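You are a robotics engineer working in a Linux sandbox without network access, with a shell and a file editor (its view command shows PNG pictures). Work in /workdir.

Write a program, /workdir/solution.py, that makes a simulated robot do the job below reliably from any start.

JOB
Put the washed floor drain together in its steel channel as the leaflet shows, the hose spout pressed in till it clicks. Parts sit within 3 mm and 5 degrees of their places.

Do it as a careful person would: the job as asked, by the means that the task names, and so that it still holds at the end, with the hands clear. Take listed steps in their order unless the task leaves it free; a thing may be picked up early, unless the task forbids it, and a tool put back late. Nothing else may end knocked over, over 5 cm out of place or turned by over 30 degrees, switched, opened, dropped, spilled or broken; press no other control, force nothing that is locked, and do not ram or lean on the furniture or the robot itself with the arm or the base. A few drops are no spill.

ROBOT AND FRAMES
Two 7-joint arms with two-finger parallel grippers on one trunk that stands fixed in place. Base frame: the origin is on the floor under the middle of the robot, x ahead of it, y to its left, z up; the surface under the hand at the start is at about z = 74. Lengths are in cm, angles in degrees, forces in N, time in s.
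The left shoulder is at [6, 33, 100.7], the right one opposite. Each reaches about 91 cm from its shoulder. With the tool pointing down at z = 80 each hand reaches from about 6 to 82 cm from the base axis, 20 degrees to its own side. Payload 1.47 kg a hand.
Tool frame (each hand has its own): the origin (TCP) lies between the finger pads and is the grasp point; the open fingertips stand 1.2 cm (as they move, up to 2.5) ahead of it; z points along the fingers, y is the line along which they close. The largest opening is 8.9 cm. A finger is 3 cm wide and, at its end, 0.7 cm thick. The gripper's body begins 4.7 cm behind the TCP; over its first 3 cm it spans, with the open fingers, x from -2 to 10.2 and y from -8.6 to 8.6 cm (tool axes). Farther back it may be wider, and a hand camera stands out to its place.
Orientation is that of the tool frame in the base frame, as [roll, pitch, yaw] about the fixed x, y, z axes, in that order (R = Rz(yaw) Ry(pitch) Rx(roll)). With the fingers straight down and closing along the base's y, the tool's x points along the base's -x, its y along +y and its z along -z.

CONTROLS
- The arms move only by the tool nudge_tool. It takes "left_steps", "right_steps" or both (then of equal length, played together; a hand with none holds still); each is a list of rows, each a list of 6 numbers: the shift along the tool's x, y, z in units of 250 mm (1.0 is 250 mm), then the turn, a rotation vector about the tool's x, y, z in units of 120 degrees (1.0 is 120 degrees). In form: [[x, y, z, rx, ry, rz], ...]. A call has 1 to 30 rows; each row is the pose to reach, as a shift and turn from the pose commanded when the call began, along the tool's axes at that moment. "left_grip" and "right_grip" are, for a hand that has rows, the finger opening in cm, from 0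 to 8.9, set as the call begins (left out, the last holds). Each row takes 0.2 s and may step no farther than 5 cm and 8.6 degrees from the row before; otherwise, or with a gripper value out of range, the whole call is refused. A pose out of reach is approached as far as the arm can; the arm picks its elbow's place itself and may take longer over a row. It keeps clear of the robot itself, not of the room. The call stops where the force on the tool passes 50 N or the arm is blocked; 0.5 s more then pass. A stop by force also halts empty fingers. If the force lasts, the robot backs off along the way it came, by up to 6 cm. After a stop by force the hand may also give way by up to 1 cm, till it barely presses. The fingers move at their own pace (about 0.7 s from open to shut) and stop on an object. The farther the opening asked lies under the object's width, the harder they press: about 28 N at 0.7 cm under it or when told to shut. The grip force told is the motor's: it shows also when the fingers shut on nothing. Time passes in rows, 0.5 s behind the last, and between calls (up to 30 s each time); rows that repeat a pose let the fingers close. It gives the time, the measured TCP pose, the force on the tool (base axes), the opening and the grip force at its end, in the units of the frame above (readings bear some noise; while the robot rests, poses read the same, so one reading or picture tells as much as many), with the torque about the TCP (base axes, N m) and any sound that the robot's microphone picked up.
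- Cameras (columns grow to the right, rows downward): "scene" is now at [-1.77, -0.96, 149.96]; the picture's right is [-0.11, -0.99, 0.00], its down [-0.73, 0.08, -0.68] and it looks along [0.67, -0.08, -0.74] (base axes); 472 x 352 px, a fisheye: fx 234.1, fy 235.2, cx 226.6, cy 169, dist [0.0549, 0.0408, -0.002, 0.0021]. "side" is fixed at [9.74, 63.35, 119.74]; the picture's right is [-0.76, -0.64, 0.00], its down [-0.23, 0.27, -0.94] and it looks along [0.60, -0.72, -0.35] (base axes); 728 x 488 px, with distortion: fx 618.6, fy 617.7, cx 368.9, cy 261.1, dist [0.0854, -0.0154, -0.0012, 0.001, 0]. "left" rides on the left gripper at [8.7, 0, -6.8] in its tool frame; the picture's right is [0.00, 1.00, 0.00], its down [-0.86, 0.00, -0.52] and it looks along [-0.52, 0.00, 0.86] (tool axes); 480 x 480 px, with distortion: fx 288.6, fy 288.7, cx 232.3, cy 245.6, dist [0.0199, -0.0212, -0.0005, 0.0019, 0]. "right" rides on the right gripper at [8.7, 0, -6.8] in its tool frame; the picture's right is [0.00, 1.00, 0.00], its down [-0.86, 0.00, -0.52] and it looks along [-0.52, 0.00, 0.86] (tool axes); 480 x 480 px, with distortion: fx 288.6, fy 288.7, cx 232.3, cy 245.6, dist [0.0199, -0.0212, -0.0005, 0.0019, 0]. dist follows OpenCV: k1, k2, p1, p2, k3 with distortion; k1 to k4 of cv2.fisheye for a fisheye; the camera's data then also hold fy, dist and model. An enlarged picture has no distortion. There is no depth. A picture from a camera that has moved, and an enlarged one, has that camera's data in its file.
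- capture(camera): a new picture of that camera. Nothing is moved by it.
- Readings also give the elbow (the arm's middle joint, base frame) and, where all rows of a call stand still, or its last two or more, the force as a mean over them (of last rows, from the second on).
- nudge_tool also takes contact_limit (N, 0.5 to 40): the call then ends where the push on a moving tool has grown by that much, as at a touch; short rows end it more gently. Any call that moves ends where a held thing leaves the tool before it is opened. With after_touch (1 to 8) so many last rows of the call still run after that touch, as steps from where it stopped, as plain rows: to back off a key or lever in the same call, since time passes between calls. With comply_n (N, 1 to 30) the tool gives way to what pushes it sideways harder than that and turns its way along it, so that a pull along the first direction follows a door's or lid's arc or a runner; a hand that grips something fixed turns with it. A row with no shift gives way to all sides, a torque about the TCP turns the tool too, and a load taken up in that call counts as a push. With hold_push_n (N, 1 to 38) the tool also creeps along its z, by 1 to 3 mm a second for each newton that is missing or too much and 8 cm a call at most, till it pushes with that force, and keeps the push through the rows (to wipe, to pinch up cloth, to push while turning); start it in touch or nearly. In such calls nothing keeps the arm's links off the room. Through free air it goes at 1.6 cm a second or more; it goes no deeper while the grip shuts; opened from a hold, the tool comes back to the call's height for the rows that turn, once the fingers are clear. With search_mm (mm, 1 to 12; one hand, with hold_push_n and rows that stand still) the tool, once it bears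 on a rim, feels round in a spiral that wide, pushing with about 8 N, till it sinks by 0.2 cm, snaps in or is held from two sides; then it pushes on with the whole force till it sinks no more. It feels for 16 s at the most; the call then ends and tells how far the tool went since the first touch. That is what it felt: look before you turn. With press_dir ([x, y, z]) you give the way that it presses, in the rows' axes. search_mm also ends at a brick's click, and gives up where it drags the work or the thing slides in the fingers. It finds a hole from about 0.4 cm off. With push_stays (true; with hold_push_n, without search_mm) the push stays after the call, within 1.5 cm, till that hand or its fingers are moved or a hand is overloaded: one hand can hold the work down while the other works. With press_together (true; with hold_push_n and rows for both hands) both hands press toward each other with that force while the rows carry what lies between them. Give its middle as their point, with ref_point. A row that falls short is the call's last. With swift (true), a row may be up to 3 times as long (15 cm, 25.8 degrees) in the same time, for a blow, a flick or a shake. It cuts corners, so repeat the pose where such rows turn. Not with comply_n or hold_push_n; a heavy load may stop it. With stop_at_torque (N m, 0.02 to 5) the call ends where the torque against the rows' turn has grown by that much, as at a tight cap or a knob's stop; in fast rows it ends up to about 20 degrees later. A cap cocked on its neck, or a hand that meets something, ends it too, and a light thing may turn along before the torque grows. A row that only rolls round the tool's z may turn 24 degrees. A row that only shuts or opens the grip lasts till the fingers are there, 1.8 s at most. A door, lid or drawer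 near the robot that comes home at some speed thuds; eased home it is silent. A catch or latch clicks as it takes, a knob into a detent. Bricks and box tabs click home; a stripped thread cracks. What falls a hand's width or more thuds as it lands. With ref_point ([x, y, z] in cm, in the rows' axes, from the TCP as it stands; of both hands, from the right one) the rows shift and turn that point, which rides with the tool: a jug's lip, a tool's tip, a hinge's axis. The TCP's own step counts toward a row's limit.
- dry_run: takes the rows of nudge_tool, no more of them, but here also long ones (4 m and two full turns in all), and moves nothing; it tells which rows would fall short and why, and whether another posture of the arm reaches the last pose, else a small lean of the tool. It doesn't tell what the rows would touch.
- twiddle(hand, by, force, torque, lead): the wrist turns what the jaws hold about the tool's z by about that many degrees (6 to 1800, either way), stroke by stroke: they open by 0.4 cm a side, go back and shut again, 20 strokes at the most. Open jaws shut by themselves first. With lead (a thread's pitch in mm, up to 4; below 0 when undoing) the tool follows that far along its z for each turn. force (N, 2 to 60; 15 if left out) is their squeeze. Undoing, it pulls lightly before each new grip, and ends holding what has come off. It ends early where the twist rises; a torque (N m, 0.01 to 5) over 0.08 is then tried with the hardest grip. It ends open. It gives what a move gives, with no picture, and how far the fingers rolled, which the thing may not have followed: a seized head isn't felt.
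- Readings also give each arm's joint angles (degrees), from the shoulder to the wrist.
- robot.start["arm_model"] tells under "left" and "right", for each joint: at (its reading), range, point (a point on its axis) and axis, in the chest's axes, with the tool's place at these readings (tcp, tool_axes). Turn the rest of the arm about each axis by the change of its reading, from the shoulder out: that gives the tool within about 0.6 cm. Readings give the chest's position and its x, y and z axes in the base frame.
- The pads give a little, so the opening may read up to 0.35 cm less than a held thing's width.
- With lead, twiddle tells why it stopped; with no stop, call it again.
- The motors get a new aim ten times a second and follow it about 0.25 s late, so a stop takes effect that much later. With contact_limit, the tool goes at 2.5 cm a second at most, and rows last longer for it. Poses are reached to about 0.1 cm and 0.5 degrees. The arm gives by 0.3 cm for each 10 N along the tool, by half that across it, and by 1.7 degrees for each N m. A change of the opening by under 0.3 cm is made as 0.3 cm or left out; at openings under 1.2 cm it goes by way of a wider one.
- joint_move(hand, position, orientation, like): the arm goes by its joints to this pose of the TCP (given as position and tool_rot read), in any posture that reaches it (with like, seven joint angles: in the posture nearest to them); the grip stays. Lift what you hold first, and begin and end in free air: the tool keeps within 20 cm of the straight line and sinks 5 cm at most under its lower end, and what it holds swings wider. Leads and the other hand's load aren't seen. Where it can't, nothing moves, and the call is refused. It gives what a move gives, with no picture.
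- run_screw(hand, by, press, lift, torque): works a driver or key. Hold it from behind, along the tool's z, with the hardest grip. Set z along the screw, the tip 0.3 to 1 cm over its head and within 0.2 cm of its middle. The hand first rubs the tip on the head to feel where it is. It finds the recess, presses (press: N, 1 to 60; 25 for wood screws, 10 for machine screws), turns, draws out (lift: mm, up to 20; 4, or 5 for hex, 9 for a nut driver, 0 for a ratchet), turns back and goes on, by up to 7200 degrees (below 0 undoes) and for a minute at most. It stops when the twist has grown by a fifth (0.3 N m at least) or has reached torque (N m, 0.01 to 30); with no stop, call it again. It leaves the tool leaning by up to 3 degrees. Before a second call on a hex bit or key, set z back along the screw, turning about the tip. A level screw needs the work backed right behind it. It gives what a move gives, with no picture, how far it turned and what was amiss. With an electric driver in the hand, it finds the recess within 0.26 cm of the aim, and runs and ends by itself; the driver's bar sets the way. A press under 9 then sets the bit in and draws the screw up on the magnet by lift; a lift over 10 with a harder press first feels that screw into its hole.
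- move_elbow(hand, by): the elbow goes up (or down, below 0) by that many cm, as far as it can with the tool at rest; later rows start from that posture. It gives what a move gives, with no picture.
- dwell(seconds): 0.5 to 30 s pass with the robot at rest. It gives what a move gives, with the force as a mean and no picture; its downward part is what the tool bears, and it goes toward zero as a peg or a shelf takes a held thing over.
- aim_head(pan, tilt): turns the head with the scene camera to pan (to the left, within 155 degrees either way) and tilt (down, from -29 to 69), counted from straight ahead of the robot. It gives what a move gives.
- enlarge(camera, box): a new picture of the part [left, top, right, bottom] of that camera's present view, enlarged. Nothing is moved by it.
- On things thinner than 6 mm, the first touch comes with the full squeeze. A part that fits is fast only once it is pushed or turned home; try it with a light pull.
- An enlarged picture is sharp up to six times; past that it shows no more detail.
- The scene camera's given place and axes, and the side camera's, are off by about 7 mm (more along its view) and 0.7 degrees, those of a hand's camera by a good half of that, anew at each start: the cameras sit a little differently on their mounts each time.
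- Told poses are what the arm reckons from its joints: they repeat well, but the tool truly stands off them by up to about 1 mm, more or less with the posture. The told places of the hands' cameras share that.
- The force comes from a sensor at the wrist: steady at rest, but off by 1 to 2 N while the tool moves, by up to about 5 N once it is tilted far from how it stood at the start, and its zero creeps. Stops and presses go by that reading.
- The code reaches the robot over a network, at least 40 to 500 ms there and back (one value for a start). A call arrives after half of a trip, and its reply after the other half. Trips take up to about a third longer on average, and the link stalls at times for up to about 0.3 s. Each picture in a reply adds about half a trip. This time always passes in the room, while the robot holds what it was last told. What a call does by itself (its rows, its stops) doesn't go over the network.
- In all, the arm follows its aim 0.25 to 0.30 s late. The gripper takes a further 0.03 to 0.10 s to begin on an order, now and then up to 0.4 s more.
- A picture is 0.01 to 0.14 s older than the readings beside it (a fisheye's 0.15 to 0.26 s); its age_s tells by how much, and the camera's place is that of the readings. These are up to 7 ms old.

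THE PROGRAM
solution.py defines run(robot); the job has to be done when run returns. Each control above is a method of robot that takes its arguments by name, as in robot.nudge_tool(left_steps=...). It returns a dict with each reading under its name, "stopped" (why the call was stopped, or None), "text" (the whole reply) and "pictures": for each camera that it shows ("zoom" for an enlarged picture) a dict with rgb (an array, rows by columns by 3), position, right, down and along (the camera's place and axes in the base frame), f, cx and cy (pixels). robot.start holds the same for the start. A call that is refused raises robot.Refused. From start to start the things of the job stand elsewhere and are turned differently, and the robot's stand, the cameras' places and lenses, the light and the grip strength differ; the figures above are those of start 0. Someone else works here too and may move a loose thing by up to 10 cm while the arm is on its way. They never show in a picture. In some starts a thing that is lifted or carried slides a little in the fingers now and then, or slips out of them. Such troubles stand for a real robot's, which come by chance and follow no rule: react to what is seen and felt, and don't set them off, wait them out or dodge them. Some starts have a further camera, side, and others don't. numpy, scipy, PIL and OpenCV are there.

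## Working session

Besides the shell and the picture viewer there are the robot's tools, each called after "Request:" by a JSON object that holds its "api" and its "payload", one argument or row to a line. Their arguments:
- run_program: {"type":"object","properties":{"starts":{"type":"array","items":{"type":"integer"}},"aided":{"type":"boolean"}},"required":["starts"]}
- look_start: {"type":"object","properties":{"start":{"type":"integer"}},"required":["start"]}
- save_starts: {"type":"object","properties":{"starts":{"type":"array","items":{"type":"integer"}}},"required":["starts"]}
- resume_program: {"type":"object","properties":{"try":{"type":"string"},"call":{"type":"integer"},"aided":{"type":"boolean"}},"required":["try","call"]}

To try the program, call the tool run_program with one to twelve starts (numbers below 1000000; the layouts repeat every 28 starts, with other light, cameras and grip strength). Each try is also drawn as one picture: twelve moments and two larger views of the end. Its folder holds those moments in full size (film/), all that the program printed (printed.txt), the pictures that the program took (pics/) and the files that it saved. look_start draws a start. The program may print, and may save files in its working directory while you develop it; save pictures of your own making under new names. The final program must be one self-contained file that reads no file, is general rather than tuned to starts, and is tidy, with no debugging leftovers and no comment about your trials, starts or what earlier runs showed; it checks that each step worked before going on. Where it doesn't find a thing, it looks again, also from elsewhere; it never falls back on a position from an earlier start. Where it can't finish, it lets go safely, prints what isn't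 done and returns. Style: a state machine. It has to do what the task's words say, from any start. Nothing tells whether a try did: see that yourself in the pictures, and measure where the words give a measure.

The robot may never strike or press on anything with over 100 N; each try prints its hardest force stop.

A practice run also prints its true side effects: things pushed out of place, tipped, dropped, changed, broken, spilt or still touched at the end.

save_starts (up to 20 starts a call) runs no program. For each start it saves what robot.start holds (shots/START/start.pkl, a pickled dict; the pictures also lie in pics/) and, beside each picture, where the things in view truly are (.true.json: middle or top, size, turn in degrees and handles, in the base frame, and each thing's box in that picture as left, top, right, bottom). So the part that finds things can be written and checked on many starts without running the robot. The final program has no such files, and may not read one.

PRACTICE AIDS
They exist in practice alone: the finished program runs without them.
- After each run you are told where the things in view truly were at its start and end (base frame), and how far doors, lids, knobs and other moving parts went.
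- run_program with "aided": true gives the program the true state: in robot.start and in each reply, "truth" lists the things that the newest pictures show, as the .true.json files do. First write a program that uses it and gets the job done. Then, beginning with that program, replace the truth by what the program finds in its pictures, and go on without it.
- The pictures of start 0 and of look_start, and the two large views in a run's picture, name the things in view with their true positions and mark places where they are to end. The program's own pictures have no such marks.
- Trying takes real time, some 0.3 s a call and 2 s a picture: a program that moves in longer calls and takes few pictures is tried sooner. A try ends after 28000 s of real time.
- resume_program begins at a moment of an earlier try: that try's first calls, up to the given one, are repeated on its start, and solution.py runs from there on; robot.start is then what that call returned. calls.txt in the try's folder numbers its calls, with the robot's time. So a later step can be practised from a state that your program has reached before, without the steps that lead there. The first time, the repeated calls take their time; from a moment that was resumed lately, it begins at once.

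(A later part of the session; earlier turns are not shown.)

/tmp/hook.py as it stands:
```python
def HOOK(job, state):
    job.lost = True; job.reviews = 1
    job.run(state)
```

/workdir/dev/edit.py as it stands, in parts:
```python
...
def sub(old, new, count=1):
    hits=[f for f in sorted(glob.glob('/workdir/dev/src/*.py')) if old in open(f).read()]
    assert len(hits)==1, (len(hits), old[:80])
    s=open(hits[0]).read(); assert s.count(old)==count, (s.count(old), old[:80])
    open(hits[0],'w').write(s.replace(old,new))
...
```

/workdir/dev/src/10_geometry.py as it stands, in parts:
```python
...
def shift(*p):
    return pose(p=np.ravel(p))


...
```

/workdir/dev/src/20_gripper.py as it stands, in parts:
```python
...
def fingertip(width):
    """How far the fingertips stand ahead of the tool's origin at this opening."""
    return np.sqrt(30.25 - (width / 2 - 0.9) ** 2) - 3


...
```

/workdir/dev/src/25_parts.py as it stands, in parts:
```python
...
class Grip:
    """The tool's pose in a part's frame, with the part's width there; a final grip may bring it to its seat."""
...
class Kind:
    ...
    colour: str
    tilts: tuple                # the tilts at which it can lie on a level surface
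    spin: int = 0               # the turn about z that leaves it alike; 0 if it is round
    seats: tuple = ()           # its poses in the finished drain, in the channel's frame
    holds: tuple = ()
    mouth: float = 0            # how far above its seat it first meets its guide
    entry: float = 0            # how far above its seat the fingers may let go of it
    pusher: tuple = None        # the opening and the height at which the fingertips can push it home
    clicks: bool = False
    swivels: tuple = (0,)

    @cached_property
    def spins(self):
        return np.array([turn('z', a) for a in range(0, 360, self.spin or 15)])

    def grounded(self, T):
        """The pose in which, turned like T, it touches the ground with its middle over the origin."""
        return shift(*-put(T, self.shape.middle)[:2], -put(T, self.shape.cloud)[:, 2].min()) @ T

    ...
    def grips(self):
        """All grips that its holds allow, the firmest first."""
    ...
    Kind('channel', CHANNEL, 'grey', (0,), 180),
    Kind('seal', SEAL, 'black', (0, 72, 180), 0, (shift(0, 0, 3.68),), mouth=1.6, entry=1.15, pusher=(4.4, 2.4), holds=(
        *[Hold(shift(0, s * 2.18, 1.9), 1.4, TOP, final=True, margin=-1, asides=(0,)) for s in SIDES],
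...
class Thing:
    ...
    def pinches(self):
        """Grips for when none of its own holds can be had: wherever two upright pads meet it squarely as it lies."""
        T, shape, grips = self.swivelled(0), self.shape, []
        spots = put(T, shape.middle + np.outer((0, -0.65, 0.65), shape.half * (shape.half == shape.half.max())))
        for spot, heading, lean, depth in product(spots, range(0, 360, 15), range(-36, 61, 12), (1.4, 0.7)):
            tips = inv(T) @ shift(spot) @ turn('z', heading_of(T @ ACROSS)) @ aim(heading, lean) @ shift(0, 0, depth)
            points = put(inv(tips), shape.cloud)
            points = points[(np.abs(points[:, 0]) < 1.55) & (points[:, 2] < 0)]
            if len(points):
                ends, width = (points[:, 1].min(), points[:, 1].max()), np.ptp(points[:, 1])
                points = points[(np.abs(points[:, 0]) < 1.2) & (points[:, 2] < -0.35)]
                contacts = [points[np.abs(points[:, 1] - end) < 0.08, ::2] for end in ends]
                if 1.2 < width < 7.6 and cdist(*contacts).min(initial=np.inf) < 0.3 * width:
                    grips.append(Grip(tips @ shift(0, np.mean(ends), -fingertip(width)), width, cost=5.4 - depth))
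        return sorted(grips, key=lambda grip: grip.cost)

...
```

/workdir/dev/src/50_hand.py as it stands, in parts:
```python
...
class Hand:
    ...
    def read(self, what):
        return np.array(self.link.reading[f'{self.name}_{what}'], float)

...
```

```bash
cd /workdir; sed -n 251,740p dev/src/60_job.py
```

```text
                found = [view for view in found if apart(T, self.cover.pose)[0] < 1] + views[-1:]
                self.place_drain(T)
            if len(found) == 2:
                self.measure_drain(found)
                return found
        raise Trouble('the channel does not show')

    def measure_load(self, hand, views):
        """Finds how the held part sits in the fingers."""
        part, tool = hand.load, hand.pose
        for slips in (SMALL_SLIPS, LARGE_SLIPS):
            guesses = [tool @ shift(x, 0, z) @ turn('y', a) @ inv(hand.grip.pose) for x, z, a in slips]
            T, support = best_fit(part.shape, guesses, views, self.others(part), IN_HAND, tool[:3, :3])
            if support > SUPPORTED + 0.08:
                break
        if support < SUPPORTED:
            raise Trouble(f'the {part.kind.name} does not show in the fingers')
        part.pose, hand.grip = T, replace(hand.grip, pose=inv(T) @ tool)

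    def leave(self, climb):
        """Lets go and rises; a part that clings to a finger is gripped again."""
        hand, part = self.hand, self.part
        hand.release(hand.grip.width + LOOSENING)
        inward = put(inv(hand.grip.pose), part.shape.middle)[1]
        if abs(inward) > 1.5 and not part.kind.spin:
            hand.move(hand.pose @ shift(0, np.sign(inward) * LOOSENING / 2, 0))
            hand.set_fingers(hand.grip.width + 2 * LOOSENING)
        before = hand.pose
        hand.rise(3)
        view, others = hand.look(part.middle + 1.5 * UP, part.shape.radius + 3), self.others(part)
        stayed, came = (fit(part.shape, T, [view], others, LOOSE) for T in (part.pose, hand.pose @ inv(before) @ part.pose))
        if came[1] > max(stayed[1], SUPPORTED) and came[0][2, 3] - part.pose[2, 3] > 2:
            part.pose = hand.pose @ inv(hand.grip.pose)
            hand.take(part, hand.grip)
            raise Trouble(f'the {part.kind.name} clings to a finger')
        hand.rise(climb - 3)

    # ---- planning

    def plan_seat(self, hand, grip):
        kind, scene, seats = self.part.kind, self.scene(self.part), self.free_seats
        if not grip.final:
            return Move()
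        places = self.channel.pose @ shift(0, 0, kind.entry - OVERRUN) @ seats
        detour = [apart(hand.pose, place @ grip.pose) @ (0.01, 0.004) * bool(hand.load) for place in places]
        refused = [sum(2 * (apart(seat, T) < (1, 20)).sum() for T in self.effort.refusing_seats) for seat in seats]
        cost, i = plan_release(hand.arm, grip, places, scene, scene.climb(kind.shape, places[0]), np.add(detour, refused))
        return Move(cost, State.SEAT, hand, grip, None if i is None else seats[i])

    def seating_grips(self, hand):
        """A few different grips with which this hand could seat the part."""
        return distinct(self.part.kind.grips, 4, lambda grip: not grip.swivel and np.isfinite(self.plan_seat(hand, grip).cost))

    def plan_hand_over(self, hand, grip, takes):
        moves = []
        for taken in takes:
            cost, place, taken = plan_handover(hand.arm, grip, hand.other.arm, taken, self.part.kind, self.scene(self.part))
            if place is not None:
                moves.append(Move(3 + cost + taken.cost, State.HAND_OVER, hand, taken, place))
        return cheapest(moves)

    def plan_put_down(self, hand, grip):
        """The best way to lay the held part on a free spot: upright, else as it can rest, else to tip over."""
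        kind, scene, moves = self.part.kind, self.scene(self.part), []
        spots = np.array([(x, y, self.table + 2) for x, y in product(range(36, 69, 4), range(-40, 41, 4))], float)
        room = Scene(-np.inf, scene.things).room(dots(spots, kind.shape.radius), 7)
        cost = np.abs(spots[:, :2] - (46, 10 * hand.arm.side)).sum(1) / 6 - room
        spots = spots[np.argsort(np.where(room > 1, cost, np.inf))[:min((room > 1).sum(), 12):2]]
        ways = [(12 if tilt else 6, [rest @ kind.spins for rest in rests]) for tilt, rests in zip(kind.tilts, kind.rests)]
        ways.append((16, [kind.grounded(aim(heading, 10) @ inv(grip.pose)) for heading in range(0, 360, 20)]))
        for penalty, rests in ways:
            places = np.array([shift(x, y, self.table) @ rests for x, y, _ in spots]).reshape(-1, 4, 4)
            places = places[(places @ grip.pose)[:, 2, 2] < -0.4]
            if len(places):
                aside = np.abs(places[:, 1, 3]) / 30
                cost, i = plan_release(hand.arm, grip, shift(0, 0, 0.15) @ places, scene, HEADROOM + 1.8, aside)
                moves.append(Move(cost + penalty, State.PUT_DOWN, hand, grip, None if i is None else places[i]))
        return cheapest(moves)

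    def plan_regrip(self, hand, grip, takes):
        """The best way to a new grip: one of those that the other hand takes, or any after laying the part down."""
        return cheapest([self.plan_hand_over(hand, grip, takes), self.plan_put_down(hand, grip)])

    def plan_shove(self):
        """The best way to push the channel off the part, with both fingers against one of its sides."""
        points = put(inv(self.channel.pose) @ self.part.pose, self.part.shape.sparse)
        scene, loose, moves = self.scene(), Scene(-np.inf, self.others(*self.drain)), []
        if points[:, 2].max() > 7 or beside(points) > 7:
            return Move()
        for heading, hand in product((0, 90, 180, 270), self.hands):
            frame, way = self.channel.pose @ turn('z', heading), turn('z', heading)[:3, 0] * SHOVE
            swept = np.concatenate([put(self.channel.pose, CHANNEL.sparse + p) for p in steps(0 * way, way, 1)[2:]])
            gain = beside(points - way) - beside(points)
            if gain < 1 or norm(self.shoved + frame[:3, 0] * SHOVE) > SHOVE + 0.5 or loose.room(dots(swept)).min() < 0.3:
                continue
            side = frame @ shift(-np.abs(way) @ CHANNEL.half / SHOVE - 2.6, 0, 7.8)
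            poses = np.array([side @ aim(back, lean) @ shift(0, 0, -fingertip(WIDEST)) for back, lean in product((0, 180), (0, 12, -12))])
            push = shift(frame[:3, 0] * (SHOVE + 1))
            cost, i, _ = best_pose(hand.arm, poses, scene, lambda poses: scene.tightness(placed(sweep(WIDEST), poses)),
                                   [route(6)], hand.arm.solve(push @ poses)[1])
            if i is not None:
                moves.append(Move(16 + cost - gain, State.MAKE_ROOM, hand, None, poses[i], push))
        return cheapest(moves)

    def picks(self, grips, worth=lambda: np.inf):
        """The ways to take the part with these grips, as long as they cost less than is worth it."""
        part, scene = self.part, self.scene(self.part)
        routes = [route(scene.climb(part.shape, part.pose), aside) for aside in ways_out(part, self.channel)]
        for grip, hand in product(grips, self.hands if routes else ()):
            if grip.cost >= worth():
                return
            cost, goal, shifts = plan_pick(hand.arm, part, grip, scene, routes, self.effort.picks)
            if grip.cost + cost < worth():
                yield Move(grip.cost + cost, State.PICK, hand, grip, goal, shifts)

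    def plan_detour(self, grips, best):
        """The best of these picks that leads on to a new grip, if it is better than best."""
        picks = sorted(self.picks(grips), key=lambda pick: pick.cost)
        for hand in self.hands:
            own = {id(pick.grip): pick for pick in picks if pick.hand is hand}
            takes = self.seating_grips(hand.other) if own else []
            for grip in distinct((pick.grip for pick in own.values()), 6):
                pick = own[id(grip)]
                if pick.cost + 3 < best.cost:
                    best = cheapest([best, replace(pick, cost=pick.cost + self.plan_regrip(hand, grip, takes).cost)])
        return best

    # ---- states

    def prepare(self):
        for hand in self.hands:
            hand.swing(hand.home)
        return State.SURVEY

    def survey(self):
        for hand in (self.hand, self.hand.other):
            hand.park(self.scene())
        self.channel.pose = None
        self.spot_leaflet()
        self.take_overviews()
        self.spot([self.channel], ROUGHLY_LEVEL)
        if self.channel.pose is None or (self.leaflet.pose is None and self.rounds < 3):
            return State.SURVEY
        return State.CALIBRATE

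    def calibrate(self):
        """Learns from several views of the channel how each camera sits on its mount."""
        reference = None
        for hand in (self.hand, self.hand.other):
            self.use(hand)
            views, poses, poor = [], [], []
            while len(views) < len(CALIBRATION_LEANS):
                view = hand.look_at(self.channel.top, self.scene(), views + poor, leans=CALIBRATION_LEANS[len(views)])
                T = self.search_drain(view, ROUGHLY_LEVEL)
                if T is None and len(poor) < 3:
                    poor.append(view)
                elif T is None or (poses and apart(T, poses[0])[0] > 3):
                    raise Trouble('the channel is not where it was')
                else:
                    views.append(view)
                    poses.append(T)
            T = fit_mount(hand.camera, CHANNEL, views, poses)
            T, support = fit(CHANNEL, T, views, self.others(self.channel), (1, 1, 1, 0.005, 0.005, 0.3), FINE, camera=hand.camera)
            if support < SUPPORTED:
                raise Trouble(f'the {hand.name} camera\'s views do not agree')
            if reference is not None and apart(T, reference)[0] < 0.4:
                hand.bias = hand.bias + reference[:3, 3] - T[:3, 3]
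            else:
                reference = T
        self.place_drain(reference)
        self.table, self.calibrated, self.effort = reference[2, 3], True, Effort()
        return State.TAKE_STOCK

    def take_stock(self):
        """Finds what is still loose on the table in overviews; what is missing is looked for once more."""
        loose = [part for part in self.parts if not part.done]
        for part in loose:
            if part.pose is not None and part.middle[2] < self.table + 5:
                part.pose = None
        for _ in range(2):
            missing = [part for part in loose if part.pose is None]
            if missing:
                if not self.overviews:
                    self.take_overviews()
                self.measure_leaflet()
                self.spot([part for part in missing if part is self.grate], ON_TABLE)
                self.spot([part for part in missing if part is not self.grate], ON_TABLE)
            self.overviews = []
        return State.FIND if self.part else State.NEXT_PART

    def next_part(self):
        waiting = [part for part in self.parts if not part.done]
        if not waiting:
            return State.FINISH
        self.part, self.effort = waiting[0], Effort(self.link.clicks)
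        return State.REVIEW if self.part.shape is GRATE and self.reviews < 3 else State.FIND

    def search(self):
        """Looks for the part in turn around its last place, in the drain, all over the table and under the channel."""
        part, kind, effort, channel = self.part, self.part.kind, self.effort, self.channel.pose
        if part.pose is not None:
            effort.last_seen, part.pose = part.middle, None
        place, effort.searches = ('around', 'drain', 'table', 'under')[effort.searches % 4], effort.searches + 1
        if place == 'table' or effort.last_seen is None and effort.searches == 1:
            return State.TAKE_STOCK
        if place == 'around' and effort.last_seen is not None:
            points = np.array([(*effort.last_seen[:2], self.table) + 10 * turn('z', a)[:3, 0] for a in range(0, 360, 20)])
        elif place == 'under':
            points = put(channel, [(x, (-1) ** (effort.searches // 4) * 4.5, 2) for x in range(-14, 15, 2)])
        else:
            points = self.channel.top
        middle, others = points.mean(0), self.others(part)
        view = self.use(self.nearest_hand(middle)).look_at(points, self.scene(), effort.poor_views[-3:], margin=8)
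        poses = search(kind, view, np.r_[middle[:2], self.table], 18, others)
        if place == 'drain':
            height = 12 if self.grate.done or part is self.grate else 9.3
            poses += search_tumbled(kind, view, put(channel, [(x, 0, height) for x in (-11, -4, 4, 11)]), 5, others, 16)
        score, T = self.ranked(poses, [view])[0]
        if score < GLIMPSED:
            effort.poor_views.append(view)
            return State.SEARCH
        part.pose = T
        return State.FIND

    def find(self):
        """Looks at the part from two sides, to know where and how it lies."""
        part, kind, effort = self.part, self.part.kind, self.effort
        if part.pose is None:
            return State.SEARCH
        hand, others, middle = self.use(self.nearest_hand(part.middle)), self.others(part), part.middle
        views = [hand.look_at(part.top, self.scene(), effort.poor_views[-2:], margin=4)]
        resting = self.ranked(search(kind, views[0], np.r_[middle[:2], self.table], 4, others, count=2), views)
        tumbled = [(0, None)]
        if resting[0][0] < PLAIN:
            poses = search_tumbled(kind, views[0], [middle], 3, others, 5)
            tumbled = self.ranked(poses + [best_fit(kind.shape, [part.pose], views, others, LOOSE)[0]], views)
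        score = max(resting[0][0], tumbled[0][0])
        if score > GLIMPSED:
            part.pose = (resting if resting[0][0] == score else tumbled)[0][1]
            views.append(hand.look_at(part.top, self.scene(), views, margin=4))
            resting, tumbled = (self.ranked([best_fit(kind.shape, [T], views, others, spread)[0] for s, T in group[:4] if s], views)[0]
                                for group, spread in ((resting, LEVEL), (tumbled, LOOSE)))
            score, T = resting if resting[0] > tumbled[0] - 0.08 else tumbled
        if score < SURE:
            effort.false_spots.append(middle)
            effort.poor_views.append(views[0])
            part.pose = part.pose if effort.last_seen is None else None
            return State.SEARCH
        part.pose, effort.searches, effort.last_seen = T, 0, None
        part.seat = min(self.free_seats, key=lambda seat: apart(self.channel.pose @ seat, T) @ (1, 0.02))
        off, angle = self.misfit(part, part.seat)
        return State.CHECK if norm(off[:2]) < 0.8 and off[2] < kind.mouth + 0.3 and angle < 16 else State.PLAN

    def plan(self):
        """Chooses hand and grip: one that also seats the part if it can be, else one that leads to such a grip."""
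        grips, best = self.part.kind.grips, Move()
        for pick in self.picks([grip for grip in grips if grip.final], lambda: best.cost):
            best = cheapest([best, replace(pick, cost=pick.cost + self.plan_seat(pick.hand, pick.grip).cost)])
        if best.cost > 8:
            best = self.plan_detour(grips, cheapest([best, self.plan_shove()]))
        if best.cost > 12:
            best = self.plan_detour(self.part.pinches(), best)
        if np.isinf(best.cost):
            raise Trouble(f'there is no way to take the {self.part.kind.name}')
        self.move = best
        return best.state

    def make_room(self):
        """Pushes the channel a little way off a part that lies too close to it to be taken."""
        hand, start = self.use(self.move.hand), self.move.target
        hand.travel(shift(0, 0, 6) @ start, self.scene(), WIDEST)
        if not hand.feel(start, 6, 0.4):
            raise Trouble('the fingers met something')
        self.shoved += unit(self.move.route[:3, 3]) * SHOVE
        hand.feel(self.move.route @ start, 30, 0.25)
        hand.move(start)
        self.locate_drain(hand)
        return State.FIND

    def pick(self):
        part, grip, hand, effort = self.part, self.move.grip, self.use(self.move.hand), self.effort
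        planned, relative, top = part.pose, inv(part.pose) @ self.move.target, self.move.route[-1]
        aside = top[:3, 3] * (1, 1, 0)
        hand.travel(top @ self.move.target, self.scene(), grip.opening)
        for stop in (aside if aside.any() else 3 * UP, 0 * UP, None):
            view = hand.look(part.middle, part.shape.radius + 1.5)
            part.pose, support = fit(part.shape, part.pose, [view], self.others(part), ON_TABLE)
            if support < SUPPORTED - 0.06 or (apart(part.pose, planned) > (0.8, 8)).any():
                part.pose = planned
                effort.picks.append(self.move.target)
                raise Lost(f'the {part.kind.name} is not where it was')
            if stop is not None and not hand.feel(shift(stop) @ part.pose @ relative, 6, 0.5 if stop.any() else 0.3):
                effort.picks.append(self.move.target)
                raise Trouble('the fingers met something')
        hand.trim(part.pose @ relative)
        effort.picks.append(self.move.target)
        effort.clicks, effort.troubles_in_hand, effort.presses = self.link.clicks, 0, 0
        part.pose = part.swivelled(grip.swivel)
        hand.take(part, grip)
        for way in [aside + 0.3 * UP] * int(aside.any()) + [2 * UP]:
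            if not hand.feel(shift(way) @ hand.pose, 12, 0.4):
                hand.release(grip.opening)
                raise Trouble(f'the {part.kind.name} is caught')
        hand.rise(top[2, 3] - 2)
        return State.INSPECT

    def inspect(self):
        """Looks at the part in the fingers and decides how it goes on from there."""
        hand, part = self.hand, self.part
        self.measure_load(hand, [hand.look(part.middle, part.shape.radius + 1.5)])
        self.move = self.plan_seat(hand, hand.grip)
        if np.isinf(self.move.cost):
            self.move = self.plan_regrip(hand, hand.grip, self.seating_grips(hand.other))
        if np.isinf(self.move.cost):
            raise Trouble(f'there is no way on with the {part.kind.name}')
        return self.move.state

    def hand_over(self):
        part, grip, giver, taker = self.part, self.move.grip, self.use(self.hand), self.hand.other
        giver.travel(self.move.target @ giver.grip.pose, self.scene())
        taker.travel(part.pose @ grip.pose @ shift(0, 0, -STANDOFF), self.scene(), grip.opening)
        for back in (3, 0):
            self.measure_load(giver, [hand.look(part.middle, part.shape.radius + 1.5) for hand in self.hands])
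            if (apart(part.pose, self.move.target) > (1, 10)).any():
                raise Trouble(f'the {part.kind.name} has slid in the fingers')
            if not taker.feel(part.pose @ grip.pose @ shift(0, 0, -back), 5, 0.3):
                raise Trouble('the hands met')
        taker.trim(part.pose @ grip.pose)
        taker.take(part, grip)
        self.hand = taker
        giver.release(giver.grip.opening)
        giver.move(giver.pose @ shift(0, 0, -STANDOFF))
        giver.park(self.scene())
        return State.INSPECT

    def put_down(self):
        hand, place = self.use(self.hand), self.move.target
        hand.travel(shift(0, 0, HEADROOM + 1.8) @ place @ hand.grip.pose, self.scene())
        if hand.feel(shift(0, 0, 1) @ place @ hand.grip.pose, 5, 0.5):
            hand.feel(shift(0, 0, -0.2) @ place @ hand.grip.pose, 4, 0.15)
        self.effort.picks.clear()
        self.leave(HEADROOM + 1.8)
        return State.FIND

    def seat(self):
        part, kind, hand = self.part, self.part.kind, self.use(self.hand)

        def goal(height, nudge=(0, 0)):
            return self.channel.pose @ shift(*nudge, height) @ part.seat @ hand.grip.pose

        def height():
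            return part.pose[2, 3] - (self.channel.pose @ part.seat)[2, 3]

        part.seat = self.move.target
        climb = self.scene().climb(kind.shape, self.channel.pose @ part.seat)
        if kind.shape is GRATE:
            self.uncover_drain()
        hand.travel(goal(climb), self.scene())
        if kind.shape is not GRATE:
            self.measure_drain([hand.look()])
        for nudge in NUDGES:
            for above, force in ((kind.mouth + 0.6, 5), (kind.mouth + 0.6, None)):
                self.measure_load(hand, [hand.look(part.middle, kind.shape.radius + 1.5)])
                if (apart(hand.pose, goal(height())) > (1.2, 5)).any():
                    hand.rise(climb - height())
                    return State.INSPECT
                if not force:
                    hand.trim(goal(above, nudge))
                elif not hand.feel(goal(above, nudge), force, 0.4):
                    raise Trouble(f'the {kind.name} met something on its way down')
            for force in (4.5, 11):
                free = hand.feel(goal(kind.entry - (0.15 if kind.entry else 0.7), nudge), force, 0.15)
                if free and not kind.entry and height() < -0.4:
                    raise Trouble(f'nothing bears the {kind.name}')
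                if height() < kind.entry + 0.3:
                    self.leave(climb)
                    return State.CHECK
            hand.rise(kind.mouth + 0.6 - height())
        self.effort.refusing_seats.append(part.seat)
        raise Trouble(f'the {kind.name} does not go in')

    def uncover_drain(self):
        """Lets the free hand measure the channel, which the held grate hides from the other."""
        hand = self.hand
        if beside(put(inv(self.channel.pose) @ self.part.pose, GRATE.sparse)) < 0:
            hand.travel(shift(0, 20 * hand.arm.side, 0) @ hand.pose, self.scene())
        self.locate_drain(hand.other)
        hand.other.park(self.scene())

    def check(self):
        """Measures the part against its place, from two sides."""
        part, kind, hand, effort, views = self.part, self.part.kind, self.hand, self.effort, []
        for _ in range(2):
            views.append(hand.look_at(part.top, self.scene(), effort.poor_views[-2:] + views, margin=5))
        self.measure_drain(views)
        seat = self.channel.pose @ part.seat
        T, support = best_fit(kind.shape, (seat, part.pose, shift(0, 0, kind.mouth) @ seat), views, self.others(part), LOOSE)
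        if support < SUPPORTED:
            effort.poor_views += views
            raise Trouble(f'the {kind.name} does not show in its place')
        part.pose = T
        off, angle = self.misfit(part, part.seat)
        snug = self.clicked if kind.clicks else off[2] < 0.1 and angle < 1.5
        if norm(off) < 0.26 and angle < 3.5 and (snug or not kind.pusher or effort.presses >= 2):
            part.done = True
            print(f'The {kind.name} sits within {10 * norm(off):.1f} mm and {angle:.1f} degrees of its place.')
            return State.NEXT_PART
        if kind.pusher and norm(off[:2]) < 0.8 and off[2] < kind.mouth + 0.3 and angle < 16 and effort.presses < len(PUSHES):
            return State.PRESS
        return State.PLAN

    def press(self):
        """Pushes the part home with both fingertips, harder each time."""
        part, kind, scene = self.part, self.part.kind, self.scene(self.part)
        opening, height = kind.pusher
        places, moves = self.channel.pose @ part.seat @ kind.spins, []
        for hand, lean in product(self.hands, (0, 10, 20)):
            tips = Grip(shift(0, 0, height) @ aim(0, lean) @ shift(1.15 * bool(lean), 0, -fingertip(opening)), opening)
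            cost, i = plan_release(hand.arm, tips, places, scene, 7)
            if i is not None:
                moves.append(Move(cost + lean / 5 + (hand is not self.hand), State.PRESS, hand, tips, places[i] @ tips.pose))
        if not moves:
            raise Trouble(f'the {kind.name} cannot be reached to press it')
        hand, home = self.use(cheapest(moves).hand), cheapest(moves).target
        relative, above = inv(self.channel.pose) @ home, max(self.misfit(part, part.seat)[0][2], 0) + 0.7
        hand.travel(shift(0, 0, 7.5) @ home, self.scene(), opening)
        self.measure_drain([hand.look()])
        home = self.channel.pose @ relative
        hand.feel(shift(0, 0, above) @ home, 5, 0.4)
        for force in PUSHES[self.effort.presses:]:
            if hand.asked != opening:
                hand.set_fingers(opening)
            hand.trim(shift(0, 0, above) @ home)
            hand.feel(shift(0, 0, -0.3 - GIVE * force) @ home, force, 0.18)
            hand.release(opening + LOOSENING)
            hand.move(shift(0, 0, above) @ home)
            if self.clicked or not kind.clicks:
                break
        self.effort.presses += 1
        hand.rise(7)
        part.pose = self.channel.pose @ part.seat
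        return State.CHECK

    def review(self):
        """Before the grate hides them: are the basket and the combs still in their places?"""
        self.reviews += 1
        views = self.locate_drain(self.hand)
        for part in self.drain[1:]:
            if not part.kind.pusher:
                part.pose, support = fit(part.shape, part.pose, views, self.others(part), LOOSE)
                off, angle = self.misfit(part, part.seat)
                part.done = support > SUPPORTED - 0.06 and norm(off) < 0.28 and angle < 4.5
        return State.FIND if all(part.done for part in self.parts[:self.parts.index(self.part)]) else State.NEXT_PART

    def recover(self):
        """Gets the hands clear and looks afresh; a part that gives trouble in the fingers is laid down."""
        holder, effort = next((hand for hand in self.hands if hand.load), None), self.effort
        if not self.calibrated:
            return State.SURVEY
        if self.lost and self.part.pose is not None:
            effort.last_seen, effort.searches, self.part.pose = self.part.middle, 0, None
        for hand in self.hands:
            hand.back_off(self.scene())
        self.hand = holder or self.hand
        self.locate_drain(self.use(self.hand))
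        self.lost, effort.troubles = False, effort.troubles + 1
        if holder:
            effort.troubles_in_hand += 1
            self.move = self.plan_put_down(holder, holder.grip) if effort.troubles_in_hand % 3 == 0 else Move()
            return self.move.state if np.isfinite(self.move.cost) else State.INSPECT
        return State.FIND if self.part and effort.troubles % 3 else State.TAKE_STOCK

    def let_go(self):
        """Lays down whatever is held."""
        for hand in self.hands:
            if hand.load:
                self.hand, self.move = hand, self.plan_put_down(hand, hand.grip)
                if np.isfinite(self.move.cost):
                    self.put_down()
        return State.FINISH

    def finish(self):
        for hand in (self.hand, self.hand.other):
            hand.park(self.scene())
        return State.END


def run(robot):
    Job(robot).run()
```

```bash
cd /workdir; cat dev/edit.py; cat dev/build.sh; cat dev/debug_tail.py; cat dev/resume.py; cat dev/drops2.py
```

```text
import glob
def sub(old, new, count=1):
    hits=[f for f in sorted(glob.glob('/workdir/dev/src/*.py')) if old in open(f).read()]
    assert len(hits)==1, (len(hits), old[:80])
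    s=open(hits[0]).read(); assert s.count(old)==count, (s.count(old), old[:80])
    open(hits[0],'w').write(s.replace(old,new))
def redef(name, new, indent='    '):
    import re
    for f in sorted(glob.glob('/workdir/dev/src/*.py')):
        s=open(f).read()
        m=list(re.finditer(r'^%sdef %s\(.*?(?=^\n*(?:%s)?\S(?<![ ]))'%(indent,name,indent) ,s,re.S|re.M))
        lines=s.split('\n'); at=[i for i,l in enumerate(lines) if l.startswith(f'{indent}def {name}(')]
        if len(at)==1:
            i=at[0]; j=i+1
            while j<len(lines) and (not lines[j].strip() or lines[j].startswith(indent+' ')): j+=1
            while not lines[j-1].strip(): j-=1
            open(f,'w').write('\n'.join(lines[:i]+(new.strip('\n').split('\n') if new.strip() else [])+lines[j:])); return
        assert not at, name
    raise KeyError(name)
#!/bin/sh
# build.sh final | dev [extra.py]
cd /workdir
cat dev/src/*.py > /tmp/solution.py
[ "$1" = dev ] && cat dev/debug_tail.py $2 >> /tmp/solution.py
cp /tmp/solution.py solution.py
python -m pyflakes solution.py 2>/dev/null | head; python -c "import ast;ast.parse(open('solution.py').read())"; wc -l solution.py


# ======== dev only
import pickle, time, os, traceback
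np.set_printoptions(precision=2, suppress=True, linewidth=170)
_N = {'floor drain leaflet': 'leaflet', 'drain channel': 'channel', 'drain seal': 'seal', 'drain grate': 'grate'}
MAX_TROUBLES, MAX_REAL = 6, 2600
_D = dict(pending=[], n=0, job=None, log=open('log.txt', 'w'), t0=time.time(), state='', fits=[])
def _log(*a):
    print(*a, file=_D['log'], flush=True)
def _snapshot(job):
    return dict(things=[(t.kind.name, t.pose, t.seat, t.done) for t in (job.leaflet, job.channel, *job.parts)], table=job.table,
                part=job.parts.index(job.part) if job.part else None, hand=job.hand.name, calibrated=job.calibrated,
                hands={h.name: dict(mount=h.camera.mount, tint=h.camera.table_tint, bias=h.bias, load=bool(h.load), asked=h.asked,
                                    grip=h.grip and (h.grip.pose, h.grip.width, h.grip.final, h.grip.cost), pose=h.pose, q=h.posture) for h in job.hands})
def _restore(job, snap):
    for t, (_, t.pose, t.seat, t.done) in zip((job.leaflet, job.channel, *job.parts), snap['things']): pass
    job.table, job.calibrated, job.rounds = snap['table'], snap['calibrated'], 1
    job.part = None if snap['part'] is None else job.parts[snap['part']]
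    for h in job.hands:
        d = snap['hands'][h.name]
        h.camera.mount, h.camera.table_tint, h.bias, h.asked = d['mount'], d['tint'], d['bias'], d['asked']
        h.load, h.grip = job.part if d['load'] else None, d['grip'] and Grip(*d['grip'])
        if h.name == snap['hand']: job.hand = h
def _flush():
    job = _D['job']
    for n, view, truth, hand, before in _D['pending']:
        img = view.rgb.copy(); text = ''
        for t in job.others():
            try:
                for u, v in view.outline(t.shape, t.pose, job.others(t))[1]:
                    img[int(v + .5), int(u + .5)] = (255, 0, 0) if t is job.part else (0, 255, 255)
            except Exception:
                pass
            near = [x for x in truth or [] if _N.get(x['name'], x['name']) == t.kind.name]
            if near and (t is job.part or t is job.channel or _D['state'] == 'take_stock'):
                x = min(near, key=lambda x: norm(t.middle - x['centre']))
                c = put(t.pose, t.shape.cloud)
                text += ' | %s e%s tilt %.0f/%d' % (t.kind.name[-6:], t.middle - x['centre'], angle_between(t.pose[:3, 2], UP), x['tilt'])
        cv2.putText(img, '%d %s %s' % (n, _D['state'], hand), (4, 16), 0, 0.55, (255, 0, 255), 2)
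        cv2.imwrite('v%03d.jpg' % n, img[..., ::-1], [1, 92])
        pickle.dump(dict(rgb=view.rgb, told=view.told, focus=view.focus, centre=view.centre, balls=view.balls, hand=hand, truth=truth,
                         state=_D['state'], before=before, after=_snapshot(job)), open('v%03d.pkl' % n, 'wb'))
        _log('    v%d' % n, ' '.join(_D['fits'][-14:]), text)
        _D['fits'] = []
    _D['pending'] = []
_fit, _judge, _look, _call, _best = fit, judge, Hand.look, Link.call, best_fit
def best_fit(*a, **k):
    was = _D.get("judging"); _D["judging"] = True
    r = _best(*a, **k)
    _D["judging"] = was; _D["fits"].append("%.2f" % r[1])
    return r
def fit(*a, **k):
    r = _fit(*a, **k)
    if not _D.get('judging'): _D['fits'].append('%.2f' % r[1])
    return r
def judge(*a, **k):
    _D['judging'] = True
    r = _judge(*a, **k)
    _D['judging'] = False
    _D['fits'].append('J%.2f' % r)
    return r
def look(self, *a, **k):
    view = _look(self, *a, **k)
    _D['pending'].append((_D['n'], view, self.link.reading.get('truth'), self.name, _snapshot(_D['job']))); _D['n'] += 1
    return view
Hand.look = look
def call(self, control, **k):
    if control != 'enlarge': _flush()
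    r = _call(self, control, **k)
    _D['calls'] = _D.get('calls', 0) + 1
    if control != 'enlarge':
        h = _D['h'] = k.get('hand') or ('left' if 'left_steps' in k else 'right' if 'right_steps' in k else _D['h'])
        heard = [l for l in r['text'].split('\n') if 'heard' in l]
        _log('  c%d %s %s n%d%s t%.0f' % (_D['calls'], control[:5], h[0], len(k.get(h + '_steps', [])), ' L%g' % k['contact_limit'] if 'contact_limit' in k else '', r['clock']),
             np.array(r[h + '_position']), 'F', np.round(r[h + '_contact_force'], 1), 'w', r[h + '_width'], r[h + '_grip_force'], 'q', np.round(r[h + '_joint angles']).astype(int), (r['stopped'] or '').replace('the force on the tool changed by as much as was asked', 'TOUCH').replace('stopped in ', '')[:90], *heard)
    return r
Link.call = call
def _wrap(name):
    inner = getattr(Job, name)
    def outer(self):
        _D['job'], _D['state'] = self, name
        _D['same'] = _D.get('same', 0) + 1 if name in ('find', 'take_stock', 'survey', 'search') else 0
        if time.time() - _D['t0'] > MAX_REAL or _D['same'] > 12: raise SystemError('dev abort')
        _log('%s %s real %.0f call %d' % (name.upper(), self.part.kind.name if self.part else '', time.time() - _D['t0'], _D.get('calls', 0)))
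        pickle.dump(_snapshot(self), open('s%03d_%s.pkl' % (_D.get('calls', 0), name), 'wb'))
        try:
            r = inner(self)
            if name in ('plan', 'inspect') and self.move.grip:
                m = self.move; _log('  ->', m.state.name, m.hand.name, 'cost %.2f' % m.cost, 'grip', m.grip.pose[:3, 3], 'lean %.0f' % angle_between(m.grip.pose[:3, 2], -UP), 'w', m.grip.width)
            if name == 'calibrate':
                _log('  table', self.table, [(h.name, h.camera.mount[:3, 3], rotation_vector(np.eye(4), h.camera.mount), h.bias) for h in self.hands])
            return r
        except Trouble as e:
            _log('  TROUBLE', e); _D['troubles'] = _D.get('troubles', 0) + 1
            if _D['troubles'] > MAX_TROUBLES: raise SystemError('dev abort: ' + str(e))
            raise
        finally:
            _flush()
    setattr(Job, name, outer)
for _s in State:
    if _s is not State.END: _wrap(_s.name.lower())
def run(robot):
    state = State.PREPARE
    if 'RESUME' in globals():
        import base64, zlib
        start, snap, name, _D['calls'] = pickle.loads(zlib.decompress(base64.b64decode(RESUME)))
        class Proxy:
            def __getattr__(self, k): return start if k == 'start' else getattr(robot, k)
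        job = Job(Proxy()); job.link.reading.update(robot.start); _restore(job, snap); state = State[name.upper()]
    else:
        job, start = Job(robot), dict(robot.start)
    pickle.dump(start, open('start.pkl', 'wb'))
    try:
        _D['job'] = job
        if 'HOOK' in globals(): HOOK(job, state)
        else: job.run(state)
    except Exception:
        print(traceback.format_exc()[-(60 if 'dev abort' in traceback.format_exc() else 900):])
    print('real %.0f s, calls %d, pictures %d' % (time.time() - _D['t0'], _D.get('calls', 0), _D['n']))
# resume.py RUN CALL STATE [hook.py] -> builds solution.py that continues from that snapshot (state: find/plan/inspect/check/press/next_part)
import sys, pickle, zlib, base64, glob, os, numpy as np
run=glob.glob(f'/workdir/runs/{sys.argv[1]}*')[0]; call=int(sys.argv[2]); name=sys.argv[3]
start=pickle.load(open(run+'/start.pkl','rb'))
start['pictures']={k:dict(v,rgb=v['rgb']*0) for k,v in start['pictures'].items() if k in('left','right')}
snap=pickle.load(open(sorted(f for f in glob.glob(f'{run}/s*_{name}.pkl') if int(os.path.basename(f)[1:4])<=call)[-1],'rb'))
open('/tmp/res.py','w').write('RESUME = %r\n'%base64.b64encode(zlib.compress(pickle.dumps((start,snap,name,call)))).decode()+(open(sys.argv[4]).read() if len(sys.argv)>4 else ''))
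os.system('/workdir/dev/build.sh dev /tmp/res.py'); print(run)
# dev only: lets each part fall once over the channel
MAX_TROUBLES, MAX_REAL = 24, 4800
_play = Hand.play
def play(self, poses, opening=None, **options):
    job = _D['job']
    rng = _D.setdefault('rng', np.random.default_rng(SEED + int(abs(job.link.robot.start['left_position'][0]) * 100)))
    if self.load and opening is None and _D['state'] == 'seat' and 'contact_limit' not in options:
        i = job.parts.index(self.load)
        u = _D.setdefault('drops', {}).setdefault(i, rng.uniform() if i in WHICH else None)
        at = np.array([put(inv(job.channel.pose) @ T @ inv(self.grip.pose), self.load.shape.middle) for T in poses])
        far = norm(at[:, :2] - self.load.seat[:2, 3], axis=1)
        inside = np.flatnonzero((np.abs(at[:, 0]) < 15) & (np.abs(at[:, 1]) < 6.5) & (far < (0.6 if u is None or u < 0.3 else 0.6 + (u - 0.3) * 12)))
        if u is not None and len(inside):
            _D['drops'][i] = None
            _play(self, poses[:inside[0] + 1])
            _log('  DROP', self.load.kind.name, put(inv(job.channel.pose), self.load.middle))
            for w, n in ((min(self.width + 2, 8.9), 4), (self.asked, 4)):
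                self.link.call('nudge_tool', **{self.name + '_steps': [[0] * 6] * n, self.name + '_grip': float(w)})
            self.mind_loads()
            return _play(self, poses[inside[0]:])
    return _play(self, poses, opening, **options)
Hand.play = play
SEED, WHICH = 0, range(8)
```

```bash
cd /workdir; python - <<'E'
exec(open('dev/edit.py').read())
sub("""    clicks: bool = False
    swivels""", """    clicks: bool = False
    soft: bool = False          # it squashes and falls out if it is gripped from outside
    swivels""")
sub("mouth=1.6, entry=1.15, pusher=(4.4, 2.4), holds=(", "mouth=1.6, entry=1.15, pusher=(4.4, 2.4), soft=True, holds=(")
sub("""                    grips.append(Grip(tips @ shift(0, np.mean(ends), -fingertip(width)), width, cost=5.4 - depth))""",
"""                    cost = 5.4 - depth + 20 * self.kind.soft
                    grips.append(Grip(tips @ shift(0, np.mean(ends), -fingertip(width)), width, cost=cost))""")
E
sed -i "s/_D = dict(pending=\[\], n=0,/_D = dict(h='left', pending=[], n=0,/" dev/debug_tail.py
ls runs; grep -n "TROUBLE\|DROP" runs/024_start13/log.txt runs/024_start12/log.txt runs/024_start37/log.txt | head -70
```

```text
002_start0
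003_start0
004_start0
005_start0
006_start1
006_start10
006_start12
006_start13
006_start2
006_start3
006_start4
006_start5
006_start6
006_start7
006_start8
006_start9
007_start6
008_start6
009_start6
010_start6
011_start6
012_start6
013_start6
014_start6
015_start0
015_start1
015_start2
015_start3
016_start0
017_start2
018_start1
018_start2
018_start4
018_start5
019_start1
020_start1
021_start6
021_start7
022_start10
022_start11
022_start8
022_start9
023_start8
024_start12
024_start13
024_start37
024_start38
runs/024_start13/log.txt:88:  DROP seal [ 0.01  0.   13.99]
runs/024_start13/log.txt:91:  TROUBLE the seal has slipped out of the fingers
runs/024_start13/log.txt:213:  DROP odour trap [-2.02 -4.58 15.48]
runs/024_start13/log.txt:216:  TROUBLE the odour trap has slipped out of the fingers
runs/024_start13/log.txt:330:  DROP dip tube [-2.09 -4.18 15.48]
runs/024_start13/log.txt:333:  TROUBLE the dip tube has slipped out of the fingers
runs/024_start13/log.txt:444:  DROP hair basket [ 0.17 -3.9  14.15]
runs/024_start13/log.txt:447:  TROUBLE the hair basket has slipped out of the fingers
runs/024_start13/log.txt:685:  DROP hair comb [-9.25  0.28 17.74]
runs/024_start13/log.txt:688:  TROUBLE the hair comb has slipped out of the fingers
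runs/024_start13/log.txt:796:  DROP hair comb [ 8.45 -0.07 13.98]
runs/024_start13/log.txt:799:  TROUBLE the hair comb has slipped out of the fingers
runs/024_start13/log.txt:824:  TROUBLE there is no way to take the hair comb
runs/024_start13/log.txt:838:  TROUBLE there is no way to take the hair comb
runs/024_start13/log.txt:899:  TROUBLE there is no way to take the hair comb
runs/024_start13/log.txt:913:  TROUBLE there is no way to take the hair comb
runs/024_start13/log.txt:927:  TROUBLE there is no way to take the hair comb
runs/024_start13/log.txt:977:  TROUBLE there is no way to take the hair comb
runs/024_start13/log.txt:993:  TROUBLE there is no way to take the hair comb
runs/024_start13/log.txt:1009:  TROUBLE there is no way to take the hair comb
runs/024_start13/log.txt:1068:  TROUBLE there is no way to take the hair comb
runs/024_start13/log.txt:1083:  TROUBLE there is no way to take the hair comb
runs/024_start13/log.txt:1099:  TROUBLE there is no way to take the hair comb
runs/024_start13/log.txt:1158:  TROUBLE there is no way to take the hair comb
runs/024_start13/log.txt:1173:  TROUBLE there is no way to take the hair comb
runs/024_start13/log.txt:1189:  TROUBLE there is no way to take the hair comb
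runs/024_start13/log.txt:1240:  TROUBLE there is no way to take the hair comb
runs/024_start13/log.txt:1256:  TROUBLE there is no way to take the hair comb
runs/024_start13/log.txt:1272:  TROUBLE there is no way to take the hair comb
runs/024_start13/log.txt:1337:  TROUBLE there is no way to take the hair comb
runs/024_start13/log.txt:1352:  TROUBLE there is no way to take the hair comb
runs/024_start12/log.txt:78:  TROUBLE the seal has slipped out of the fingers
runs/024_start12/log.txt:116:  DROP seal [ 0.77 -1.55 14.14]
runs/024_start12/log.txt:119:  TROUBLE the seal has slipped out of the fingers
runs/024_start12/log.txt:226:  DROP odour trap [-0.08  0.04 17.36]
runs/024_start12/log.txt:229:  TROUBLE the odour trap has slipped out of the fingers
runs/024_start12/log.txt:318:  DROP dip tube [ 0.27 -2.8  15.2 ]
runs/024_start12/log.txt:321:  TROUBLE the dip tube has slipped out of the fingers
runs/024_start12/log.txt:445:  DROP hair basket [ 2.04 -1.5  17.59]
runs/024_start12/log.txt:448:  TROUBLE the hair basket has slipped out of the fingers
runs/024_start12/log.txt:533:  DROP hair comb [ 8.12  0.49 17.67]
runs/024_start12/log.txt:536:  TROUBLE the hair comb has slipped out of the fingers
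runs/024_start12/log.txt:558:  TROUBLE there is no way to take the hair comb
runs/024_start12/log.txt:573:  TROUBLE there is no way to take the hair comb
runs/024_start12/log.txt:663:  TROUBLE the hair comb does not go in
runs/024_start12/log.txt:709:  TROUBLE the hair comb does not go in
runs/024_start12/log.txt:762:  TROUBLE the hair comb does not go in
runs/024_start12/log.txt:847:  TROUBLE the hair comb does not go in
runs/024_start12/log.txt:898:  TROUBLE the hair comb does not go in
runs/024_start12/log.txt:949:  TROUBLE the hair comb does not go in
runs/024_start12/log.txt:1032:  TROUBLE the hair comb does not go in
runs/024_start12/log.txt:1086:  TROUBLE the hair comb does not go in
runs/024_start12/log.txt:1137:  TROUBLE the hair comb does not go in
runs/024_start12/log.txt:1223:  TROUBLE the hair comb does not go in
runs/024_start12/log.txt:1274:  TROUBLE the hair comb does not go in
runs/024_start12/log.txt:1325:  TROUBLE the hair comb does not go in
runs/024_start12/log.txt:1406:  TROUBLE the hair comb does not go in
runs/024_start12/log.txt:1456:  TROUBLE the hair comb does not go in
runs/024_start12/log.txt:1508:  TROUBLE the hair comb does not go in
runs/024_start12/log.txt:1596:  TROUBLE the hair comb does not go in
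runs/024_start12/log.txt:1646:  TROUBLE the hair comb does not go in
runs/024_start37/log.txt:92:  DROP seal [ 7.43 -4.38 14.23]
runs/024_start37/log.txt:95:  TROUBLE the seal has slipped out of the fingers
runs/024_start37/log.txt:226:  DROP odour trap [ 0.63 -6.45 16.6 ]
runs/024_start37/log.txt:229:  TROUBLE the odour trap has slipped out of the fingers
runs/024_start37/log.txt:269:  TROUBLE there is no way to take the odour trap
runs/024_start37/log.txt:284:  TROUBLE there is no way to take the odour trap
runs/024_start37/log.txt:320:  TROUBLE there is no way to take the odour trap
runs/024_start37/log.txt:334:  TROUBLE there is no way to take the odour trap
runs/024_start37/log.txt:348:  TROUBLE there is no way to take the odour trap
```

```bash
cd /workdir; sed -n 530,560p runs/024_start12/log.txt | cut -c1-200; ls runs/024_start12/s4[23]*; python dev/resume.py 024_start12 431 plan
```

```text
  c412 nudge r n12 t958 [ 64.1  -29.22  91.03] F [-0.3  0.5 -0.2] w 1.39 25.2 q [ 12  25 -10  94   5  62  24] 
  c413 nudge r n12 t961 [ 60.56 -11.94  92.92] F [-0.4  0.5  0.1] w 1.39 24.9 q [19 24  3 92 -1 64 -5] 
  c414 nudge r n8 t964 [55.2  -1.33 93.98] F [-0.3  0.5 -0.3] w 1.39 25.0 q [ 26  23   8  91  -4  66 -25] 
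  DROP hair comb [ 8.12  0.49 17.67]
  c415 nudge r n4 t965 [55.23 -1.34 94.03] F [-0.2  0.4  0. ] w 3.4 0.0 q [ 26  23   8  91  -4  66 -25] 
  c416 nudge r n4 t967 [55.23 -1.34 94.03] F [-0.3  0.5  0.2] w 0.4 0.1 q [ 26  23   8  91  -4  66 -25] 
  TROUBLE the hair comb has slipped out of the fingers
RECOVER hair comb real 977 call 416
  c417 nudge r n11 t970 [ 62.84 -22.61 100.8 ] F [ 0.   0.5 -0.2] w 0.4 0.1 q [ -17   21   13   92   42   75 -108] 
    v124 0.31 0.50 J1.16 J1.81 0.50  | hannel e[ 0.11 -0.07  0.04] tilt 0/0
  c419 nudge r n8 t974 [ 58.51 -10.56 101.6 ] F [ 0.1  0.1 -0.1] w 0.4 0.1 q [   0   22   19   83   12   79 -120] 
  c420 nudge r n7 t977 [ 55.51  -3.01 104.89] F [-0.3  0.4  0.3] w 0.4 0.1 q [  13   22   24   76   -8   83 -128] 
    v125 0.27 0.26 0.41 J1.02 J1.24 J1.63 0.41 0.49  | hannel e[ 0.09 -0.03 -0.01] tilt 0/0
FIND hair comb real 988 call 421
SEARCH hair comb real 988 call 421
  c422 nudge r n7 t983 [50.22 -1.45 89.81] F [-0.3  0.6 -0.2] w 0.4 0.1 q [  12   20   27  106  -10   57 -138] 
    v126   | hannel e[ 0.09 -0.03 -0.01] tilt 0/0
SEARCH hair comb real 995 call 423
  c424 nudge r n9 t987 [ 56.49 -12.4   93.03] F [-0.1  0.4  0. ] w 0.4 0.1 q [  -4   21   20   98   16   67 -122] 
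  c425 nudge r n9 t989 [ 62.9  -22.46 100.92] F [ 0.   0.7 -0.2] w 0.4 0.0 q [ -18   21   16   92   41   75 -107] 
    v127 J1.82 J1.75 J1.46 J1.60 J1.32 J1.24 J1.28 J1.24 J1.16 J1.14 J1.04 J0.79 J0.66 J1.04  | hannel e[ 0.09 -0.03 -0.01] tilt 0/0 | r comb e[-0.16  0.33 -0.56] tilt 44/46
FIND hair comb real 1013 call 426
  c427 nudge r n7 t1004 [ 57.23 -11.41  91.91] F [-0.2  0.8 -0.1] w 0.4 0.1 q [ -11   25   21  102   40   66 -117] 
    v128 0.64 0.37 0.38 0.24 0.35 0.64 J2.31 J1.96 J1.64 J1.42 J1.85 J2.31  | hannel e[ 0.09 -0.03 -0.01] tilt 0/0 | r comb e[ 0.04  0.1  -0.31] tilt 45/46
  c429 nudge r n8 t1010 [56.34 -4.85 92.46] F [-0.2  0.7  0. ] w 0.4 0.1 q [ 12  27  12  90  16  69 -49] 
  c430 nudge r n8 t1013 [56.25  1.13 96.32] F [-0.4  0.6  0.1] w 0.4 0.1 q [31 28  4 81 -2 72  5] 
    v129 0.55 0.55 0.42 0.38 J2.19 J2.19 J1.96 J2.03  | hannel e[ 0.09 -0.03 -0.01] tilt 0/0 | r comb e[ 0.02 -0.05 -0.06] tilt 44/46
PLAN hair comb real 1035 call 431
  TROUBLE there is no way to take the hair comb
RECOVER hair comb real 1035 call 431
  c432 nudge r n11 t1018 [ 60.55  -4.98 102.43] F [-0.3  0.5 -0.1] w 0.4 0.2 q [29 26 -6 74 10 78 58] 
runs/024_start12/s421_find.pkl
runs/024_start12/s421_search.pkl
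runs/024_start12/s423_search.pkl
runs/024_start12/s426_find.pkl
runs/024_start12/s431_plan.pkl
runs/024_start12/s431_recover.pkl
runs/024_start12/s437_find.pkl
2084 solution.py
/workdir/runs/024_start12
```

```bash
cd /workdir; ls runs | tail -4; grep -c "" solution.py; grep -n "soft" dev/src/*.py | cut -c1-160; tail -c 200 solution.py
```

```text
024_start12
024_start13
024_start37
024_start38
2084
dev/src/25_parts.py:54:    soft: bool = False          # it squashes and falls out if it is gripped from outside
dev/src/25_parts.py:109:    Kind('seal', SEAL, 'black', (0, 72, 180), 0, (shift(0, 0, 3.68),), mouth=1.6, entry=1.15, pusher=(4.4, 2.4), soft=True, holds=(
dev/src/25_parts.py:179:                    cost = 5.4 - depth + 20 * self.kind.soft
dev/src/30_vision.py:38:        soft = cv2.GaussianBlur(np.sqrt(rgb.astype(np.float32) + 4) * 16, (0, 0), 0.9)
dev/src/30_vision.py:39:        self.slopes = [cv2.Scharr(soft, cv2.CV_32F, *d) / 32 for d in ((1, 0), (0, 1))]
dev/src/30_vision.py:276:    x = least_squares(misfit, np.zeros(12), loss='soft_l1', f_scale=0.1).x
D68z/cOOmVPwS/bnl42IzLZ0SzUzEjdvyj6w86Lmy/svaci2/66brce08sm7nPLz8T5L8nXDTmj8VvFpsemL/uiH06vzI31/jPM57aEiYfXf/MoJJf8Kud5tlv0RcW+YwgetriE4qLfO9YoX3smdHvJ7bkCot+86xo0U/4UCz6H/mecPu3JtqzM+8Zks5W/T+Aox2u'
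```

Request:
{"api": "resume_program", "payload": {
  "try": "024_start12",
  "call": 431,
  "aided": true
}}

```text
start 12: the program ran to its end; ended at 1480 s after 230 calls; force stops 0; side effects: none; picture: runs/025_start12/film.png
truly, at the start (base frame, cm): drain channel middle [62.5, -4.7, 79.3], turned 152.0 degrees; drain seal middle [57.0, 16.8, 75.2], turned 0.0 degrees; odour trap middle [76.1, 15.1, 76.7], turned 48.0 degrees; dip tube middle [62.9, 34.2, 76.4], turned -172.0 degrees; hair basket middle [66.8, 12.8, 75.4], turned 78.0 degrees; hair comb middle [62.5, -47.2, 75.1], turned 16.0 degrees; hair comb middle [69.3, -24.3, 75.1], turned 21.0 degrees; drain grate middle [86.0, -44.7, 75.0], turned -69.0 degrees; hose spout middle [68.5, -37.6, 75.8], turned -176.0 degrees
truly, at the end (base frame, cm): drain channel middle [62.5, -4.7, 79.3], turned 152.0 degrees; drain seal middle [62.6, -4.7, 78.9], turned -68.0 degrees; odour trap middle [62.5, -4.7, 78.3], turned 94.0 degrees; dip tube middle [62.6, -4.7, 79.4], turned -164.0 degrees; hair basket middle [62.6, -4.7, 82.4], turned -179.0 degrees; hair comb middle [54.7, -0.6, 82.6], turned 152.0 degrees; hair comb middle [70.3, -8.8, 82.6], turned 152.0 degrees; drain grate middle [62.6, -4.7, 85.0], turned -28.0 degrees; hose spout middle [62.6, -4.7, 87.7], turned -89.0 degrees
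The hair comb sits within 0.6 mm and 1.0 degrees of its place.
The hair comb sits within 0.5 mm and 1.2 degrees of its place.
The grate sits within 1.1 mm and 0.6 degrees of its place.
The hose spout sits within 0.4 mm and 0.1 degrees of its place.
The drain is put together.
real 1148 s, calls 661, pictures 71
```

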